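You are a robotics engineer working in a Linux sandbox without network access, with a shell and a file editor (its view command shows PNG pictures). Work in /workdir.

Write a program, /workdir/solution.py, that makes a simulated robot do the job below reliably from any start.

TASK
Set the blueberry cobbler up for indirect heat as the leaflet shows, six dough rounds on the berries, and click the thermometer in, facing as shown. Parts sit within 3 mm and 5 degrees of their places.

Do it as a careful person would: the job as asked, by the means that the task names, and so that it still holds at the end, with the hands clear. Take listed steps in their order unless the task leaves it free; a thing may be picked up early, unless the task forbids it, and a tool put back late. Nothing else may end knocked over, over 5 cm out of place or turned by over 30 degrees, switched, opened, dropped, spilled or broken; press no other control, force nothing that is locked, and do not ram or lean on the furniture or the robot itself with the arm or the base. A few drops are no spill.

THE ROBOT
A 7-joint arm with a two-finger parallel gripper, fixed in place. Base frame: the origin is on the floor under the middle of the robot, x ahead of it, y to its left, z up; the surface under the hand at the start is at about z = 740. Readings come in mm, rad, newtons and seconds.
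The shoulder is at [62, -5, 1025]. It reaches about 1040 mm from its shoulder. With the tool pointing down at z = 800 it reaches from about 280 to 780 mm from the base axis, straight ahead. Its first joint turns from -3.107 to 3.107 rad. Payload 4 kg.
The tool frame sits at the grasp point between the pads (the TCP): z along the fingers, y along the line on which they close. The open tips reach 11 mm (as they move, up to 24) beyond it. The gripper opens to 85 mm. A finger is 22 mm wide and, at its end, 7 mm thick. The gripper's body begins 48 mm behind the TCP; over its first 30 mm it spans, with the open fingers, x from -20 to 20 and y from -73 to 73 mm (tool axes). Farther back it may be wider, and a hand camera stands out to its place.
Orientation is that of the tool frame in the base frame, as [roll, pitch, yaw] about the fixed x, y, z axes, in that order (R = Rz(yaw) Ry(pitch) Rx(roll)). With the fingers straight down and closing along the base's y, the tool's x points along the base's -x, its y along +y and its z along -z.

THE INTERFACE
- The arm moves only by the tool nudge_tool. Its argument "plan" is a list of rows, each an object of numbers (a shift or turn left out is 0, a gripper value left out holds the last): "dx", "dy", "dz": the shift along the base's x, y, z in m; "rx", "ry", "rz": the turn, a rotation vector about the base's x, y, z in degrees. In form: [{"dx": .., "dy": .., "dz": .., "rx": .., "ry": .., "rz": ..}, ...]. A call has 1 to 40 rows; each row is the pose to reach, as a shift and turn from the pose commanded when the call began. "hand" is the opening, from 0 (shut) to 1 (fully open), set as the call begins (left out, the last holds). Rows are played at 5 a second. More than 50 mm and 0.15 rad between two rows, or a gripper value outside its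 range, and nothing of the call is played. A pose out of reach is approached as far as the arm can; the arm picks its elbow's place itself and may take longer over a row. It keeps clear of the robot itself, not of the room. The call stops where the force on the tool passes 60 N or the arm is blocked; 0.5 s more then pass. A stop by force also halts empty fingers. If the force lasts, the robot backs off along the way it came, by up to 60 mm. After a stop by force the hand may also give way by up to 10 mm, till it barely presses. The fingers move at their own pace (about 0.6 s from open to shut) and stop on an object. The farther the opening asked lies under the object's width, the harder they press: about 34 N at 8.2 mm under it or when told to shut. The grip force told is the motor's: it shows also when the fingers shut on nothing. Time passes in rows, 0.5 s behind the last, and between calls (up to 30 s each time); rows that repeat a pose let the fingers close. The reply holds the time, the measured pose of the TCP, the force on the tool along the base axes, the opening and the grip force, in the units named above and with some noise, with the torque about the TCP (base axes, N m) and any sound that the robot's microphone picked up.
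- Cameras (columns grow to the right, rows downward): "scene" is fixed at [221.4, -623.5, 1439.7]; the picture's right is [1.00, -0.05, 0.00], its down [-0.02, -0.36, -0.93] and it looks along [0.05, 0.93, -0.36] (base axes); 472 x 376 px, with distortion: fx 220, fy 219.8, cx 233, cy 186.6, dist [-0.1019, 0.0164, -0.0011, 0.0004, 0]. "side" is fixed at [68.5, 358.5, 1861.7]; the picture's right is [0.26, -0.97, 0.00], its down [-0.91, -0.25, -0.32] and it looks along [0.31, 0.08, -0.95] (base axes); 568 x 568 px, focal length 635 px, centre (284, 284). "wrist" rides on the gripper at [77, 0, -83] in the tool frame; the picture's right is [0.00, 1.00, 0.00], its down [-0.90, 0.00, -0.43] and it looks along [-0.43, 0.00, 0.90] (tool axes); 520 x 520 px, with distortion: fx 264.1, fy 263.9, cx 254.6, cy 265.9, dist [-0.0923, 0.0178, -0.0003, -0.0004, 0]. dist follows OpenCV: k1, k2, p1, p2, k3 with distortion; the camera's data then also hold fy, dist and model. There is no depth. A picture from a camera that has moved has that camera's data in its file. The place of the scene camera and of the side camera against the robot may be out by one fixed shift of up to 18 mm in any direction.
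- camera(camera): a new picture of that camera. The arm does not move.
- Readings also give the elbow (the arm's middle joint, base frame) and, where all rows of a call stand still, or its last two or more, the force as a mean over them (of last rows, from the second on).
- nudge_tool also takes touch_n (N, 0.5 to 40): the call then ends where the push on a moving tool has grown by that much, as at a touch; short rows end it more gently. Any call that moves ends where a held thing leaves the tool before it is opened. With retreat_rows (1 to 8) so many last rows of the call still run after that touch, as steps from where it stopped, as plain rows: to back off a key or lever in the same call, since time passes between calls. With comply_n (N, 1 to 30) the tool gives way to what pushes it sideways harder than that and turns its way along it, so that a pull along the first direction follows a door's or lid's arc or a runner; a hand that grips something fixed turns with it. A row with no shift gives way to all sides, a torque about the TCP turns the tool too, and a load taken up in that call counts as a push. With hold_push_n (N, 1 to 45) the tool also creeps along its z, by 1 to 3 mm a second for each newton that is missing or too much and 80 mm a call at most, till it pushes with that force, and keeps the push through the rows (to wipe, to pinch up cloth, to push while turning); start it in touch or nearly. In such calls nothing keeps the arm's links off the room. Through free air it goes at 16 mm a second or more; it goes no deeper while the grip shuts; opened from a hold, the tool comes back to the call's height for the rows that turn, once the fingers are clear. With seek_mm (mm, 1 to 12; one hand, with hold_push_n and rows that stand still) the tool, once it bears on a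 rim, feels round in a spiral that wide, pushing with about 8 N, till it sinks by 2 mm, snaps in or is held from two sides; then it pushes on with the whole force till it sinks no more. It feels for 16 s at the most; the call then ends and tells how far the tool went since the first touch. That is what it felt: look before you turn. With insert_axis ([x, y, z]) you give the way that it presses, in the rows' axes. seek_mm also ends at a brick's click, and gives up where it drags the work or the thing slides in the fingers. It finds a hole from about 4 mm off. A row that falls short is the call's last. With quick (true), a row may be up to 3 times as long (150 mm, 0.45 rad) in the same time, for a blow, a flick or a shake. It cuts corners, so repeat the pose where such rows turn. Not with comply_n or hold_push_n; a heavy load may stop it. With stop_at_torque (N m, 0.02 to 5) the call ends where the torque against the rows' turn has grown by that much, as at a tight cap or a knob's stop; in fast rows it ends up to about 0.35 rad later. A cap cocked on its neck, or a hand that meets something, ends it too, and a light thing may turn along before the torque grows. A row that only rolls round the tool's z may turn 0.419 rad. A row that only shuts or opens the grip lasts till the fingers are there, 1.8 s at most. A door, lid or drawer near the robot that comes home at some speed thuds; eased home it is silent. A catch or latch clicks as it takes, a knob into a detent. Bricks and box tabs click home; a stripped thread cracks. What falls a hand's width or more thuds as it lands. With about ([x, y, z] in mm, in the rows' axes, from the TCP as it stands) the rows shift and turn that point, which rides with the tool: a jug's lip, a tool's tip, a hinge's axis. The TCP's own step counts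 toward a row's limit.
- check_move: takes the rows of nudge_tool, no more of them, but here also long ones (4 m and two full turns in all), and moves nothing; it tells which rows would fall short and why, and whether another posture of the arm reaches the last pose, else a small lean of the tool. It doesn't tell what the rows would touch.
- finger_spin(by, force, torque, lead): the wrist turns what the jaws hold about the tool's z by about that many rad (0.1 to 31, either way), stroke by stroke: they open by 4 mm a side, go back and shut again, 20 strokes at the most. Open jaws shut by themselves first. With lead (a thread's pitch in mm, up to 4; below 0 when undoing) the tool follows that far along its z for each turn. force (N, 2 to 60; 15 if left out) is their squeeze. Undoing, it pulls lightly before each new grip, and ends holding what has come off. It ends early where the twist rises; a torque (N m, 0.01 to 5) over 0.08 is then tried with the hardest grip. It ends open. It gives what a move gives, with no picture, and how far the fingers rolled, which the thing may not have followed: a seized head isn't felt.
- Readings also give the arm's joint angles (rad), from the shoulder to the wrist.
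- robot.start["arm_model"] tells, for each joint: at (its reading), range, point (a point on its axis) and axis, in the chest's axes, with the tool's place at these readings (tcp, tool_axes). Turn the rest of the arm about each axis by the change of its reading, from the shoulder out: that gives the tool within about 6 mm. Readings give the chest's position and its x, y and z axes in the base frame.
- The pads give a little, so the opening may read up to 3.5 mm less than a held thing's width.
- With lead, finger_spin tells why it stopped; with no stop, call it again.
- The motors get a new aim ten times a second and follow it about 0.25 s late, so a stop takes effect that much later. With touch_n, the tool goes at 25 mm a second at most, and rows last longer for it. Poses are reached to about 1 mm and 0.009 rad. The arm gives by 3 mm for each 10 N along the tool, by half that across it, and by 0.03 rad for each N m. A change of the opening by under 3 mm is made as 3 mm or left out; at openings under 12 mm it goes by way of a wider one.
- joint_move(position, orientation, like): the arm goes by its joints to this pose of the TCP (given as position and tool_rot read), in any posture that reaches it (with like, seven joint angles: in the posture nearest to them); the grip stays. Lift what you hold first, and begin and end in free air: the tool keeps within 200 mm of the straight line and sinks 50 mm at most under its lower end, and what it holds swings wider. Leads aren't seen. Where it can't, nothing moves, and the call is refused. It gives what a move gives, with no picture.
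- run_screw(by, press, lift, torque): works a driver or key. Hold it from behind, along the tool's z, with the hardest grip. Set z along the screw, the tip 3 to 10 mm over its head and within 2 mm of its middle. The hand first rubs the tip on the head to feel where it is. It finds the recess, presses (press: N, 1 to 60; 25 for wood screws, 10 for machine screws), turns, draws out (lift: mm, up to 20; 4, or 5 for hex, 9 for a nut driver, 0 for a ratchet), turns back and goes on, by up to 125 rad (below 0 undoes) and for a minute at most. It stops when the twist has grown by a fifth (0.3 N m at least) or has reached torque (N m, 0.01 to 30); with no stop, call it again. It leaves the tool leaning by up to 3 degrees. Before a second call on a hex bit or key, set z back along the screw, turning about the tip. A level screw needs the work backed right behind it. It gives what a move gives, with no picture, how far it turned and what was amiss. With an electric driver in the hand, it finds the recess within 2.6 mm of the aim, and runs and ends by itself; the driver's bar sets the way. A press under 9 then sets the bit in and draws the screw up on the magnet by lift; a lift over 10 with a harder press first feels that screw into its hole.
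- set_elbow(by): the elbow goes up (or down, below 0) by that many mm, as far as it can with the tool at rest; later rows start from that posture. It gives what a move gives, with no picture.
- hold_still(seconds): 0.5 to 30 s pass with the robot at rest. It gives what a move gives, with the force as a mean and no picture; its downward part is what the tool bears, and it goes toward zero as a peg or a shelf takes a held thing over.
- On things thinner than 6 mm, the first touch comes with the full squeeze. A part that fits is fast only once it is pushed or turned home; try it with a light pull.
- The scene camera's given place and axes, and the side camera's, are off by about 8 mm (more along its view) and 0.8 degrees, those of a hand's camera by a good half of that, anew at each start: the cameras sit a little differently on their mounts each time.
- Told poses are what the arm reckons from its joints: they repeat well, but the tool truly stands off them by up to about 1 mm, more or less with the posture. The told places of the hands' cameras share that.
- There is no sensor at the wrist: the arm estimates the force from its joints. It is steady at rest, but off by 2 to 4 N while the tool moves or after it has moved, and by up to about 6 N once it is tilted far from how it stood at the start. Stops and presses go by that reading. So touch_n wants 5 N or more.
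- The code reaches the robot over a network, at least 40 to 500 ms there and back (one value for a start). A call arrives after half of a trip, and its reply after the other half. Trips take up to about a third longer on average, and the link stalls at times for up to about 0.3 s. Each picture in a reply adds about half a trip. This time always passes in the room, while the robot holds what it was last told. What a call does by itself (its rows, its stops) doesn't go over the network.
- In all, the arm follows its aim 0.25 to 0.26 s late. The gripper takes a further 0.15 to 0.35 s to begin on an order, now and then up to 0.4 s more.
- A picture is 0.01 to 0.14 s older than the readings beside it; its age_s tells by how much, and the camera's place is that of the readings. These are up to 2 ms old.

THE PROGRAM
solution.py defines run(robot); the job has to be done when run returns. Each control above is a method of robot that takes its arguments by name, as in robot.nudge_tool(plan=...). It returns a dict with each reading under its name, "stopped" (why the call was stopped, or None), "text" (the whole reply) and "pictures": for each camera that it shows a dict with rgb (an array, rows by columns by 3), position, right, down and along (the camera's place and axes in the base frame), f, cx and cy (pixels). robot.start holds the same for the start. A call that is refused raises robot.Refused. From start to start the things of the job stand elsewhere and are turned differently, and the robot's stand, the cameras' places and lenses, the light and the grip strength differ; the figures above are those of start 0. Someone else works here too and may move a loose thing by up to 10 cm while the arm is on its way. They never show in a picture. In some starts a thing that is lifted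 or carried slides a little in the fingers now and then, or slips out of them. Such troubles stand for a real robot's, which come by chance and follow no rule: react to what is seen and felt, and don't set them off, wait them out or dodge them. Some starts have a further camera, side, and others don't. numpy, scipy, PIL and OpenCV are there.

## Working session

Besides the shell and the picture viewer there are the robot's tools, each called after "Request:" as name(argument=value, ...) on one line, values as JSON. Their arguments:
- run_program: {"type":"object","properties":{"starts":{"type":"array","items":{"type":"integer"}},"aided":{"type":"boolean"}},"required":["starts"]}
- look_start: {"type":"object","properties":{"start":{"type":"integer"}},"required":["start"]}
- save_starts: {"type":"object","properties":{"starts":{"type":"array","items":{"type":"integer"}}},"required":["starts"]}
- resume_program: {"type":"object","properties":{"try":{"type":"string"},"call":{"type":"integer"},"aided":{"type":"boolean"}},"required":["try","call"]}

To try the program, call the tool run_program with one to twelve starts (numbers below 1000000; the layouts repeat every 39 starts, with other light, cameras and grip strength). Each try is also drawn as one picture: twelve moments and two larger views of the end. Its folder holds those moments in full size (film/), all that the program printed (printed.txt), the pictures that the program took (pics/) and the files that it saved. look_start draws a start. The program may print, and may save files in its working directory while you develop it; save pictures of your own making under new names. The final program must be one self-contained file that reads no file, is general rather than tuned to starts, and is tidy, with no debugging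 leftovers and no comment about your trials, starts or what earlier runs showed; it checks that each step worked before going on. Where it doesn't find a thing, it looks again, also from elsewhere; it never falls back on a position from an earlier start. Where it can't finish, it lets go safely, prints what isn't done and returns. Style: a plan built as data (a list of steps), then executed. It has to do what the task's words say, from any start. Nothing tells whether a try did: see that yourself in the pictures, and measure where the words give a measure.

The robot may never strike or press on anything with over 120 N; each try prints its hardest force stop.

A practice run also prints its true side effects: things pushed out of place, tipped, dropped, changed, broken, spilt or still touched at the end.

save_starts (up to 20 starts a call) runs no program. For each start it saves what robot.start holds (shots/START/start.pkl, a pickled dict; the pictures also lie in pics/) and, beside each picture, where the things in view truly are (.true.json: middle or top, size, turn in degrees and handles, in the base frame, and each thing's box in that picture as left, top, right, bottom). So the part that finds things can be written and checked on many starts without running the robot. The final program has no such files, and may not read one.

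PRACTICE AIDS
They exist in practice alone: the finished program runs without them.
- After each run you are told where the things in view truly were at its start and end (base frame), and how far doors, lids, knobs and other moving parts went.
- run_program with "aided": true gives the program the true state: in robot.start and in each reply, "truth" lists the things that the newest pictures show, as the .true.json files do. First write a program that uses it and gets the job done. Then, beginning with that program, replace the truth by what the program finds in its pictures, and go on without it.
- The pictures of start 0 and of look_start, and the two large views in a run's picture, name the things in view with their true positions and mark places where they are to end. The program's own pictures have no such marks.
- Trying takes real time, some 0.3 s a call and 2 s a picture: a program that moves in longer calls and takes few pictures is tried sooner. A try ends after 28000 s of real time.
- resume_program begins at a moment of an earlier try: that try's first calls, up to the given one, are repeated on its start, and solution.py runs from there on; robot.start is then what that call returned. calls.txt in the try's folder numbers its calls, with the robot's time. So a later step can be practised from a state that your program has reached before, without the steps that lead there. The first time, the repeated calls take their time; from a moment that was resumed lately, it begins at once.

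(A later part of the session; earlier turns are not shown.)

```bash
cd /workdir; ls; wc -l src/*.py; cat build.py
```

```text
build.py
dev
pics
runs
shots
solution.py
src
start0
  162 src/p1_geometry.py
  426 src/p2_vision.py
   46 src/p2z_calib.py
   86 src/p3_room.py
   77 src/p4_arm.py
  101 src/p5_parts.py
  195 src/p6_looking.py
  466 src/p7_job.py
   41 src/p8_plan.py
 1600 total
"""build.py [final] | [resume RUN AIM-PART]"""
import glob, sys, pickle
src = ''.join(open(f).read() for f in sorted(glob.glob('/workdir/src/p*.py')))
if 'final' in sys.argv:
    src = ''.join(l for l in src.splitlines(True) if not l.rstrip().endswith('#dev'))
else:
    src += open('/workdir/dev/hooks.py').read()
    if 'resume' in sys.argv:
        f = open(f'/workdir/runs/{sys.argv[2]}/states.pkl', 'rb')
        while True:
            s = pickle.load(f)
            if sys.argv[3] in s['aim']: break
        src += 'RESUME = %r\n' % pickle.dumps(s)
        calls = [l.split() for l in open(f'/workdir/runs/{sys.argv[2]}/calls.txt')]
        print(s['aim'], s['t'], [c for c in calls if abs(float(c[1]) - s['t']) < 1])
if 'exp' in sys.argv: src += open(sys.argv[sys.argv.index('exp') + 1]).read()
compile(src, 'solution.py', 'exec')
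open('/workdir/solution.py', 'w').write(src)
```

```bash
cd /workdir; cat src/p7_job.py src/p8_plan.py
```

```text
# ---------------------------------------------------------------------------------------------------- handling

class NoGrip(Trouble):
    pass


# In the tool's frame, `taken` is the held thing's pose as the fingers shut, `offset` its pose after lasting slips, and
# `sag` how it hangs from there till it is set down. `origin` is where it lay.
Hold = namedtuple("Hold", "thing grip taken offset sag origin")
STACK = vec(-14, 0, 0)
BEARERS = {TRIVET.name: SHIELD_PART, DISH.name: TRIVET_PART, ROUND.name: DISH_PART}
STANDING_HEIGHT = 45.
FELT = .6


def cheapest(candidates, cost):
    """The three cheapest candidates that are possible at all, each after its cost."""
    priced = sorted(((cost(candidate), candidate) for candidate in candidates), key=itemgetter(0))
    return [pair for pair in priced[:3] if pair[0] < np.inf]


def ways(start, goal, hold):
    """Ways for the tool to bring a held thing over the goal: first those that keep it level, low ones first."""
    tool = inverse(hold.offset)
    spin = heading((goal @ tool)[:3, 1]) - heading((start @ tool)[:3, 1])
    righted = turn("z", -spin) @ goal
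    righted[:3, 3] = place(start)
    if gap(start, righted)[1] < 30:
        start = righted
    height = max(start[2, 3], goal[2, 3])
    inward = unit((SHOULDER - (place(start) + place(goal)) / 2) * (1, 1, 0))
    timings = (0, 1), (.4, 1), (0, .6), (.3, .7)
    for extra, bow, total, (begin, end) in product((0, 20, 45, 80), (0, 60, -50, 130), both_ways(spin), timings):
        way = []
        for share in np.linspace(0, 1, 25):
            turned = np.clip((share - begin) / (end - begin), 0, 1)
            pose = turn("z", total * turned) @ blend(start, righted, turned)
            pose[:3, 3] = place(start) + share * (place(goal) - place(start) + 4 * (1 - share) * bow * inward)
            pose[2, 3] = height + extra
            way.append(pose @ tool)
        yield way
    for extra in (20, 60, 110, 170, 230):
        ends = [joints_for(raised(pose @ tool, height + extra - pose[2, 3])) for pose in (start, goal)]
        way = [tool_at(joints) for joints in np.linspace(*ends, 25)]
        log("  by joints", extra, max(tilt(pose @ hold.offset) for pose in way))  #dev
        if hold.thing.small or max(tilt(pose @ hold.offset) for pose in way) < 15:
            yield way


class Job(Bench):
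    def __init__(self, robot):
        super().__init__(robot)
        self.hold = None
        self.standing = None
        self.dial_up = False

    def choose(self, thing, grips, goals, limit=np.inf):
        """The easiest and roomiest grip and goal between which the thing can be carried; a goal that is tipped up
        counts against itself. The thing's pose is turned to suit the grip."""
        solids, options = self.solids(thing), []
        starts = [thing.pose @ spin for spin in thing.spins()]
        for grip in grips:
            taking = cheapest(starts, lambda start: risk(start @ grip.tool, grip.enter, solids)
                              + gap(start @ grip.tool, self.arm.pose)[1] / 1500)
            leaving = taking and cheapest(goals, lambda goal: risk(goal @ grip.tool, grip.leave, solids)
                                          + max(goal[2, 0], 0))
            for (first, start), (last, goal) in product(taking, leaving):
                wrist = abs(joints_for(start @ grip.tool) - joints_for(goal @ grip.tool))[4:].sum()
                options.append((grip.cost + first + last + wrist / 30, grip, start, goal))
        for cost, grip, start, goal in sorted(options, key=itemgetter(0))[:25]:
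            taken = inverse(grip.tool)
            hold = Hold(thing, grip, taken, taken, np.eye(4), start)
            if cost < limit and self.way_to(shift(z=20) @ goal, hold, shift(z=40) @ start @ grip.tool, 7.):
                thing.pose = start
                log("  grip", thing.name, "lean", round(tilt(grip.tool @ turn("x", 180))), (grip.cost, cost - grip.cost))  #dev
                return grip, goal
        raise NoGrip(f"there is no way to take the {thing.name}")

    def close_on(self, thing, grip):
        """From just above a thing, goes down round it and shuts the fingers."""
        tool = thing.pose @ grip.tool
        self.arm.go(backed(tool, 32))
        self.arm.follow([tool], 40, touch_n=8)
        if gap(self.arm.pose, tool)[0] > 3:
            self.arm.go(backed(self.arm.pose, 50))
            raise Trouble(f"the fingers met something on the way to the {thing.name}")
        self.arm.set_opening(grip.shut)
        x, _, z = place(inverse(self.arm.pose) @ tool)
        taken = shift(x, 0, z) @ inverse(grip.tool)
        self.hold = Hold(thing, grip, taken, taken, np.eye(4), thing.pose)
        log("  shut", self.arm.opening, self.arm.reply["gripper_force"], self.arm.reply["wrist_force"], place(self.arm.pose) - place(tool))  #dev
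        self.feel_hold()

    def hover(self, thing, grip):
        if abs(self.arm.opening - grip.enter) > 2:
            self.arm.set_opening(grip.enter)
        self.travel(backed(thing.pose @ grip.tool, 50))

    def take(self, thing, grips, goals, limit=np.inf):
        """Lifts a thing in a grip that suits one of the goals, and returns that goal."""
        shots = self.locate(thing)
        dev_truth("top", thing)  #dev
        grip, goal = self.choose(thing, grips, goals, limit)
        self.hover(thing, grip)
        shot = self.arm.shoot()
        near = fit(thing.part.shape, [shot], thing.pose, vec(10, 10, 3, 3, 3, 5))
        log("  near", near.support, gap(near.pose, thing.pose))  #dev
        if near.support < thing.part.sure - .15 or gap(near.pose, thing.pose)[0] > (8 if thing.small else 4):
            raise Trouble(f"the {thing.name} isn't where it was")
        before = thing.pose
        if thing.small:
            thing.pose = self.sight(thing, [shot, *shots], thing.pose).pose
        dev_truth("near", thing)  #dev
        if gap(before, thing.pose)[1] > 5 or risk(thing.pose @ grip.tool, grip.enter, self.solids(thing)) == np.inf:
            grip, goal = self.choose(thing, grips, goals, limit)
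            self.hover(thing, grip)
        self.close_on(thing, grip)
        self.arm.follow([shift(z=40) @ self.arm.pose], 60)
        self.see_hold()
        return goal

    def feel_hold(self):
        thing, grip, _, offset, sag, _ = self.hold
        thing.pose = self.arm.pose @ sag @ offset
        if not grip.reads[0] < self.arm.opening < grip.reads[1]:
            self.give_up_hold()

    def give_up_hold(self):
        name = self.hold.thing.name
        log("  lost", self.arm.opening, self.arm.reply["gripper_force"])  #dev
        self.release()
        raise Trouble(f"the {name} isn't in the fingers")

    def see_round(self, pose):
        """Fits the held round from this pose on. Its grip is too light always to be felt."""
        seen = fit(HELD_ROUND, [self.arm.shoot()], pose, vec(5, 1, .01, .01, .01, .001), 12.)
        log("  #%d round" % DEV["n"], seen.support, self.arm.opening, self.arm.reply["gripper_force"], true_of(self.hold.thing, pose))  #dev
        if seen.support < .27 and self.arm.reply["gripper_force"] < FELT:
            self.give_up_hold()
        return seen

    def see_hold(self):
        """Checks that the thing is still held, and measures how it has sagged, slid and pitched in the fingers."""
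        self.feel_hold()
        thing, taken, offset = self.hold.thing, self.hold.taken, self.hold.offset
        if thing.part is ROUND_PART:
            if self.arm.reply["gripper_force"] < FELT:
                self.see_round(thing.pose)
            return None
        shape, guesses, freedom, notice = thing.part.slipping
        shot, most = self.arm.shoot(), thing.part.sure - .25
        pinch = taken if thing.small else shift(z=fingertip(self.arm.opening) - 8)
        pivot, rest = self.arm.pose @ pinch, inverse(pinch) @ taken
        for guess in [np.eye(4), inverse(pinch) @ offset @ inverse(rest), *guesses]:
            seen = fit(shape, [shot], pivot @ guess @ rest, freedom, 5. if thing.small else 8., pivot=pivot)
            slip = inverse(pivot) @ seen.pose @ inverse(rest)
            step = np.r_[place(slip), rotation_between(np.eye(4), slip)]
            moved = (abs(step) > notice).any()
            worth = seen.support - .12 * moved - .002 * abs(step).sum()
            if worth > most:
                most = worth
                lasting = step * (notice < NEVER if moved else vec(0 if thing.small else .5, 0, 0, 0, 0, 0))
                slid, hanging = (pinch @ twist(np.r_[lasting[:3], turns[3:]]) @ rest for turns in (lasting, step))
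                self.hold = self.hold._replace(offset=slid, sag=hanging @ inverse(slid))
                thing.pose = seen.pose
                dev_seen = seen.support, moved, step[:3], step[3:]  #dev
        dev_hold(self, taken, locals().get("dev_seen"))  #dev
        return shot

    def way_to(self, goal, hold, tool, least=0.):
        """The first way from this pose of the tool that the arm can follow with room to spare, or else the roomiest."""
        solids = self.solids(hold.thing)
        points = np.vstack([apply(hold.sag @ hold.offset, surface(hold.thing.part.solids, 20)),
                            hand_points(max(hold.grip.shut, hold.grip.reads[0]))])
        best, most = None, least
        for way in ways(tool @ hold.offset, goal, hold):
            slack = max(min(0, ease(way[0]), ease(way[-1])) - .03, -.25)
            if any(ease(pose) < slack for pose in way):
                continue
            if abs(np.diff([joints_for(pose) for pose in way], axis=0)).max() > 1:
                continue
            room = clearances(swept(way, points), solids, 20.).min()
            if room > most:
                best, most = way, room
            if room > 13:
                break
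        log("  way", most)  #dev
        return best

    def carry(self, goal):
        """Brings the held thing to a pose in free air, and looks at how it sits there."""
        for _ in range(3):
            way = self.way_to(goal, self.hold, self.arm.pose)
            if way is None:
                break
            if all(gap(self.arm.pose, leg[-1])[0] < .5 or self.arm.follow(leg)
                   for leg in (way[:1], way[1:], [goal @ inverse(self.hold.offset)])):
                return self.see_hold()
            if "left" not in (self.arm.reply["stopped"] or ""):
                break
            self.see_hold()
        raise Trouble(f"the {self.hold.thing.name} couldn't be carried")

    def line_up(self, tool):
        """Brings the tool exactly to a pose close by."""
        for _ in range(2):
            if max(gap(self.arm.pose, tool)) > .4:
                self.arm.follow([tool], 60)

    def first_touch(self, goal):
        """The tool's pose at which the lowest edge of the held thing, as it hangs, is at its place in the goal."""
        thing, _, _, offset, sag, _ = self.hold
        tool = goal @ inverse(offset)
        hanging = tool @ sag @ offset
        lowest = -np.sign(hanging[2, :3]) * (abs(hanging[2, :3]) > .02) * (*thing.part.solids[0].half[:2], 0)
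        return shift(*apply(goal, lowest) - apply(hanging, lowest)) @ tool

    def lower(self, goal):
        """Sets the held thing down on its lowest edge and lets it settle about that. A round that proves to have slid
        is moved over."""
        thing = self.hold.thing
        for _ in range(3):
            touch, rest = self.first_touch(goal), goal @ inverse(self.hold.offset)
            self.line_up(shift(z=8) @ touch)
            self.arm.follow([touch, rest, shift(z=-1 if thing.small else -2) @ rest], 40, touch_n=10)
            self.feel_hold()
            log("  lowered", place(touch) - place(rest), place(self.arm.pose) - place(rest), self.arm.reply["wrist_force"][2], self.arm.opening, self.arm.reply["gripper_force"])  #dev
            if thing.part is not ROUND_PART:
                break
            seen = self.see_round(goal)
            slide = (place(seen.pose) - place(goal)) @ np.cross(self.arm.pose[:3, 1], UP)
            log("  #%d down" % DEV["n"], seen.support, slide)  #dev
            if seen.support < .35 or abs(slide) < 2:
                break
            self.hold = self.hold._replace(offset=inverse(self.arm.pose) @ seen.pose)
            self.arm.follow([shift(z=6) @ self.arm.pose], 40)

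    def release(self):
        (thing, grip, _, offset, *_), self.hold = self.hold, None
        thing.pose = self.arm.pose @ offset
        self.arm.set_opening(max(grip.leave, self.arm.opening + 3))
        clear = backed(self.arm.pose, 25)
        self.arm.go(clear, raised(clear, 35), speed=100)

    def put(self, goal):
        self.carry(shift(z=20) @ self.first_touch(goal) @ self.hold.offset)
        self.lower(goal)
        self.release()

    def move(self, thing, goals):
        self.put(self.take(thing, thing.part.grips, goals))

    def let_go(self):
        """After trouble: puts back what is still held, or else sets it down where it is."""
        with suppress(Trouble):
            if self.hold is not None:
                self.feel_hold()
                self.put(self.hold.origin)
        if self.hold is not None:
            self.arm.follow([shift(z=self.table + 5 - self.hold.thing.pose[2, 3]) @ self.arm.pose], 40, touch_n=8)
            with suppress(Trouble):
                self.release()

    # ------------------------------------------------------------------------------------------------ the stack

    def places_of(self, thing):
        """Where a thing belongs: going by the grate, and going by the part that bears it."""
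        by_grate = self.grate.pose @ shift(*STACK + (*thing.spot, thing.part.levels[-1]))
        if thing.name not in BEARERS:
            return by_grate, by_grate
        bearer, = self.all_of(BEARERS[thing.name])
        by_bearer = level(bearer.turned_like(by_grate)) @ shift(*thing.spot)
        by_bearer[2, 3] = by_grate[2, 3]
        return by_grate, by_bearer

    def inspect(self):
        """Measures the grate and what is on top of it from straight above, and returns the things that are seen."""
        stacked = [thing for thing in self.things if thing.spot is not None]
        covers = [(thing.pose, (92, 64, 50)) for thing in stacked if thing.part is DISH_PART]
        centre = apply(self.grate.pose, STACK + GRATE_TOP * UP)
        shot = self.view(centre, 300, wrap(yaw(self.front()) + 90 - bearing(centre)))
        frame = GRATE._replace(edges=GRATE.edges[:1]) if stacked else GRATE
        grate = fit(frame, [shot], self.grate.pose, FLAT, 5., covers)
        log("  grate", grate.support, gap(grate.pose, self.grate.pose))  #dev
        if grate.support < GRATE_PART.sure:
            grate = fit_grate(frame, [shot], place(self.grate.pose), 120, FLAT)
            if grate.support < GRATE_PART.sure + .2:
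                raise Trouble("the grate doesn't show clearly")
        self.grate.pose = level(Thing(GRATE_PART, grate.pose).turned_like(self.grate.pose))
        seen, highest = [], max((thing.part.levels[-1] for thing in stacked), default=0)
        for thing in stacked:
            if thing.part.levels[-1] < highest and thing.part is not DISH_PART:
                continue
            guess = shift(z=self.table + thing.part.levels[-1] - thing.pose[2, 3]) @ level(thing.pose)
            sighting = fit(ROUND, [shot], guess, FLAT * NO_SPIN) if thing.small else self.sight(thing, [shot], guess)
            if sighting.support > thing.part.sure - .1:
                thing.pose = sighting.pose
                seen.append(thing)
            dev_inspect(self, thing, sighting)  #dev
        return seen

    def miss(self, thing):
        """How far a thing is off its places at worst; the dish is judged where the rounds will lie."""
        points = list(product((-56, 56), (-28, 28), [0])) if thing.part is DISH_PART else [(0, 0, 0)]
        misses = []
        for goal in self.places_of(thing):
            pose = thing.turned_like(goal)
            if abs(pose[2, 3] - goal[2, 3]) > 4 or gap(pose, goal)[1] > 4 and not thing.small:
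                return np.inf
            misses.append(np.linalg.norm((apply(pose, points) - apply(goal, points))[:, :2], axis=1).max())
        return max(misses)

    def stack(self, part, spot=(0, 0)):
        """Puts a part in its place on the grate, and corrects it till it is seen to sit well."""
        thing = next((thing for thing in self.all_of(part) if thing.spot == spot), None)
        if thing is None:
            thing = max((thing for thing in self.all_of(part) if thing.spot is None), key=self.elbow_room)
            thing.spot = spot
        trim = np.zeros(3)
        for limit in (1.8, 2, 2.3, 2.6) if thing.small else (2.2, 2.3, 2.5, 2.7):
            goal = blend(*self.places_of(thing), .5)
            self.move(thing, [shift(*trim) @ goal @ spin for spin in thing.spins()])
            if thing in self.inspect():
                if self.miss(thing) < limit:
                    return
                if self.miss(thing) < 4:
                    trim[:2] += (place(blend(*self.places_of(thing), .5)) - place(thing.pose))[:2] / 2
        raise Trouble(f"the {thing.name} doesn't come to sit in its place")

    def elbow_room(self, thing):
        others = [solid for other in self.things if other is not thing and other.part is not BOARD_PART
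                  for solid in other.solids()]
        return clearances(thing.top(), others, 100.).min()

    # ------------------------------------------------------------------------------------------------ the thermometer

    def lay_aside(self, thing):
        """Lays the thermometer flat on a free part of the table, turned so that it can be taken to stand it up."""
        solids = self.solids(thing)
        centre = vec(*place(self.grate.pose)[:2], self.table + thing.part.levels[0])
        spots = [centre + (x, y, 0) for x in range(-560, 561, 35) for y in range(-560, 561, 35)]
        spots = [spot for spot in spots if cv2.pointPolygonTest(self.area, tuple(spot[:2]), True) > 35]
        spots.sort(key=lambda spot: abs(np.linalg.norm(spot - SHOULDER) - 650) / 20 - clearances(spot, solids[1:], 80.).min())
        poses = [shift(*spot) @ turn("z", bearing(spot) + angle) for spot in spots[:24] for angle in range(-90, 91, 30)]
        body, grip = surface(thing.part.solids, 12), STANDING_GRIPS[0]
        poses = [pose for pose in poses if clearances(apply(pose, body), solids[1:]).min() > 10]
        poses.sort(key=lambda pose: risk(pose @ grip.tool, grip.enter, solids))
        goals = [shift(z=23 * sine(angle)) @ pose @ turn("y", -angle) for pose in poses[:14] for angle in (0, 12, 24)]
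        if not goals:
            raise Trouble("there is no free place for the thermometer")
        self.move(thing, goals)

    def clear_parts(self):
        """Takes the thermometer away where it leans on a part that is to be lifted."""
        thing, = self.all_of(THERMOMETER_PART)
        parts = [solid for other in self.things if other.part.grips and not other.small for solid in other.solids()]
        if tilt(thing.pose) > 15 and clearances(surface(thing.solids(), 8), parts).min() < 8:
            self.lay_aside(thing)

    def in_socket(self, angle):
        """The thermometer standing loosely in the socket, its top side facing this way from the grate's x."""
        return self.grate.pose @ shift(*SOCKET_PLACE + STANDING_HEIGHT * UP) @ turn("z", angle) @ UPRIGHT

    def turn_to_front(self, standing):
        """The easiest way to turn the standing thermometer's dial to the front: how easy, the grip and the turn."""
        spin = yaw(self.grate.pose) + (-90 if self.dial_up else 90) - heading(standing[:3, 2])
        options = []
        for grip, total in product(FACE_GRIPS, both_ways(spin)):
            poses = [about(place(standing), turn("z", angle)) @ standing for angle in np.linspace(0, total, 19)]
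            slack = min(.3, ease(backed(standing @ grip.tool, 50)), *(ease(pose @ grip.tool) for pose in poses))
            options.append((slack - grip.cost / 2 - abs(total) / 2000, grip, poses))
        return max(options, key=itemgetter(0))

    def standing_goals(self):
        return [pose for pose in map(self.in_socket, range(0, 360, 10)) if self.turn_to_front(pose)[0] > -.15]

    def stand_thermometer(self, thing):
        """Takes the lying thermometer by its rim and stands its peg in the socket, and returns how it stands."""
        goals = self.standing_goals()
        try:
            goal = self.take(thing, STANDING_GRIPS, goals, 2.5)
        except NoGrip:
            self.lay_aside(thing)
            goal = self.take(thing, STANDING_GRIPS, goals)
        shot = self.carry(shift(z=24) @ goal)
        self.dial_up = shows_print(shot, thing.pose)
        if self.turn_to_front(goal)[0] < -.15:
            raise Trouble("the thermometer's other side is up")
        expected = self.grate.pose @ shift(*SOCKET_PLACE)
        socket = fit(SOCKET, [shot], expected, vec(2, 2, .01, .01, .01, .01))
        log("  socket", socket.support, place(socket.pose) - place(expected), self.dial_up)  #dev
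        if socket.support > .5:
            goal = shift(*place(socket.pose) - place(expected)) @ goal
        for aside in (0, 0, 3, -3, 6, -6):
            aim = goal @ shift(z=aside) @ inverse(self.hold.offset)
            self.line_up(shift(z=15) @ aim)
            if not self.arm.follow([aim], 12, touch_n=7) and self.arm.pose[2, 3] < aim[2, 3] + 7.5:
                log("  touch", place(self.arm.pose) - place(aim))  #dev
                spiral = [shift(.7 * sine(angle), .7 * sine(angle + 90), 5 - angle / 120) for angle in range(0, 721, 60)]
                self.arm.follow([step @ aim for step in spiral] + [shift(z=-1) @ aim], 10)
                log("  worked in", place(self.arm.pose) - place(aim), self.arm.reply["wrist_force"])  #dev
            self.see_hold()
            tip = apply(thing.pose, (55, 0, 0)) - apply(goal, (STANDING_HEIGHT, 0, 0))
            log("  tip", tip, tilt(thing.pose @ inverse(UPRIGHT)))  #dev
            if np.hypot(*tip[:2]) < 6 and tip[2] < -7 and tilt(thing.pose @ inverse(UPRIGHT)) < 12:
                self.release()
                return goal
            self.arm.go(shift(z=20) @ self.arm.pose, speed=60)
            self.see_hold()
        raise Trouble("the thermometer doesn't go into the socket")

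    def press(self, depth, force):
        """Pushes down step by step till it clicks, by `depth` and with `force` at most."""
        floor = self.arm.pose[2, 3] - depth
        for _ in range(30):
            if self.arm.clicked:
                self.arm.nudge([shift(z=-1.5) @ self.arm.pose] * 2)
                return
            self.arm.nudge([shift(z=-2) @ self.arm.pose] * 2)
            log("  press", self.arm.pose[2, 3] - self.table, self.arm.reply["wrist_force"])  #dev
            if self.arm.reply["stopped"] or self.arm.reply["wrist_force"][2] > force or self.arm.pose[2, 3] < floor:
                return

    def poke(self, grip):
        """Presses on the standing thermometer with the shut fingers."""
        self.arm.set_opening(0)
        on_top = shift(z=16) @ self.standing @ grip.tool
        self.travel(shift(z=25) @ on_top)
        if not self.arm.follow([shift(z=-10) @ on_top], 20, touch_n=8):
            self.press(14, 52)
        self.arm.go(shift(z=60) @ self.arm.pose)

    def click_in(self):
        """Stands the thermometer in the socket, turns its dial to the front and presses it home."""
        thing, = self.all_of(THERMOMETER_PART)
        if self.standing is None:
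            self.standing = self.stand_thermometer(thing)
            self.arm.clicked = False
        thing.pose = self.standing
        _, grip, poses = self.turn_to_front(self.standing)
        self.hover(thing, grip)
        try:
            self.close_on(thing, grip)
        except Trouble:
            thing.pose = shift(*place(self.standing))
            self.locate(thing)
            self.standing = None
            raise
        self.arm.go(*[pose @ grip.tool for pose in poses])
        self.standing = poses[-1]
        self.press(11, 36)
        self.release()
        thing.pose = self.standing
        if not self.arm.clicked:
            self.poke(grip)
        if not self.arm.clicked:
            raise Trouble("the thermometer doesn't click in")

    def look_over(self):
        """Checks the finished stack, and puts right a dough round that has been pushed aside."""
        seen = self.inspect()
        for thing in self.all_of(ROUND_PART):
            if thing not in seen or self.miss(thing) > 2.6:
                self.stack(ROUND_PART, thing.spot)


# ---------------------------------------------------------------------------------------------------- the plan

Step = namedtuple("Step", "aim action arguments", defaults=((),))
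PLAN = [
    Step("finding the grate and the parts", Job.survey),
    Step("freeing the parts to be lifted", Job.clear_parts),
    Step("the heat shield on the grate", Job.stack, (SHIELD_PART,)),
    Step("the trivet in the shield", Job.stack, (TRIVET_PART,)),
    Step("the dish on the trivet", Job.stack, (DISH_PART,)),
    *[Step(f"the {row} {column} dough round", Job.stack, (ROUND_PART, (x, y)))
      for row, y in (("front", -28), ("back", 28)) for column, x in (("middle", 0), ("left", -56), ("right", 56))],
    Step("the thermometer clicked in, facing the front", Job.click_in),
    Step("the last look over the cobbler", Job.look_over),
]
ATTEMPTS = 6


def carry_out(job, step):
    for _ in range(ATTEMPTS):
        try:
            step.action(job, *step.arguments)
            return True
        except (Trouble, job.arm.robot.Refused) as trouble:
            print(f"Trouble with {step.aim}: {trouble}.")
            job.let_go()
    return False


def run(robot):
    job = Job(robot)
    plan = dev_start(job, PLAN)  #dev
    for number, step in enumerate(PLAN):
        if step not in plan: continue  #dev
        dev_step(job, step)  #dev
        if not carry_out(job, step):
            print("Not done: " + "; ".join(step.aim for step in PLAN[number:]) + ".")
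            return
    dev_step(job, None)  #dev
    print("Done.")
```

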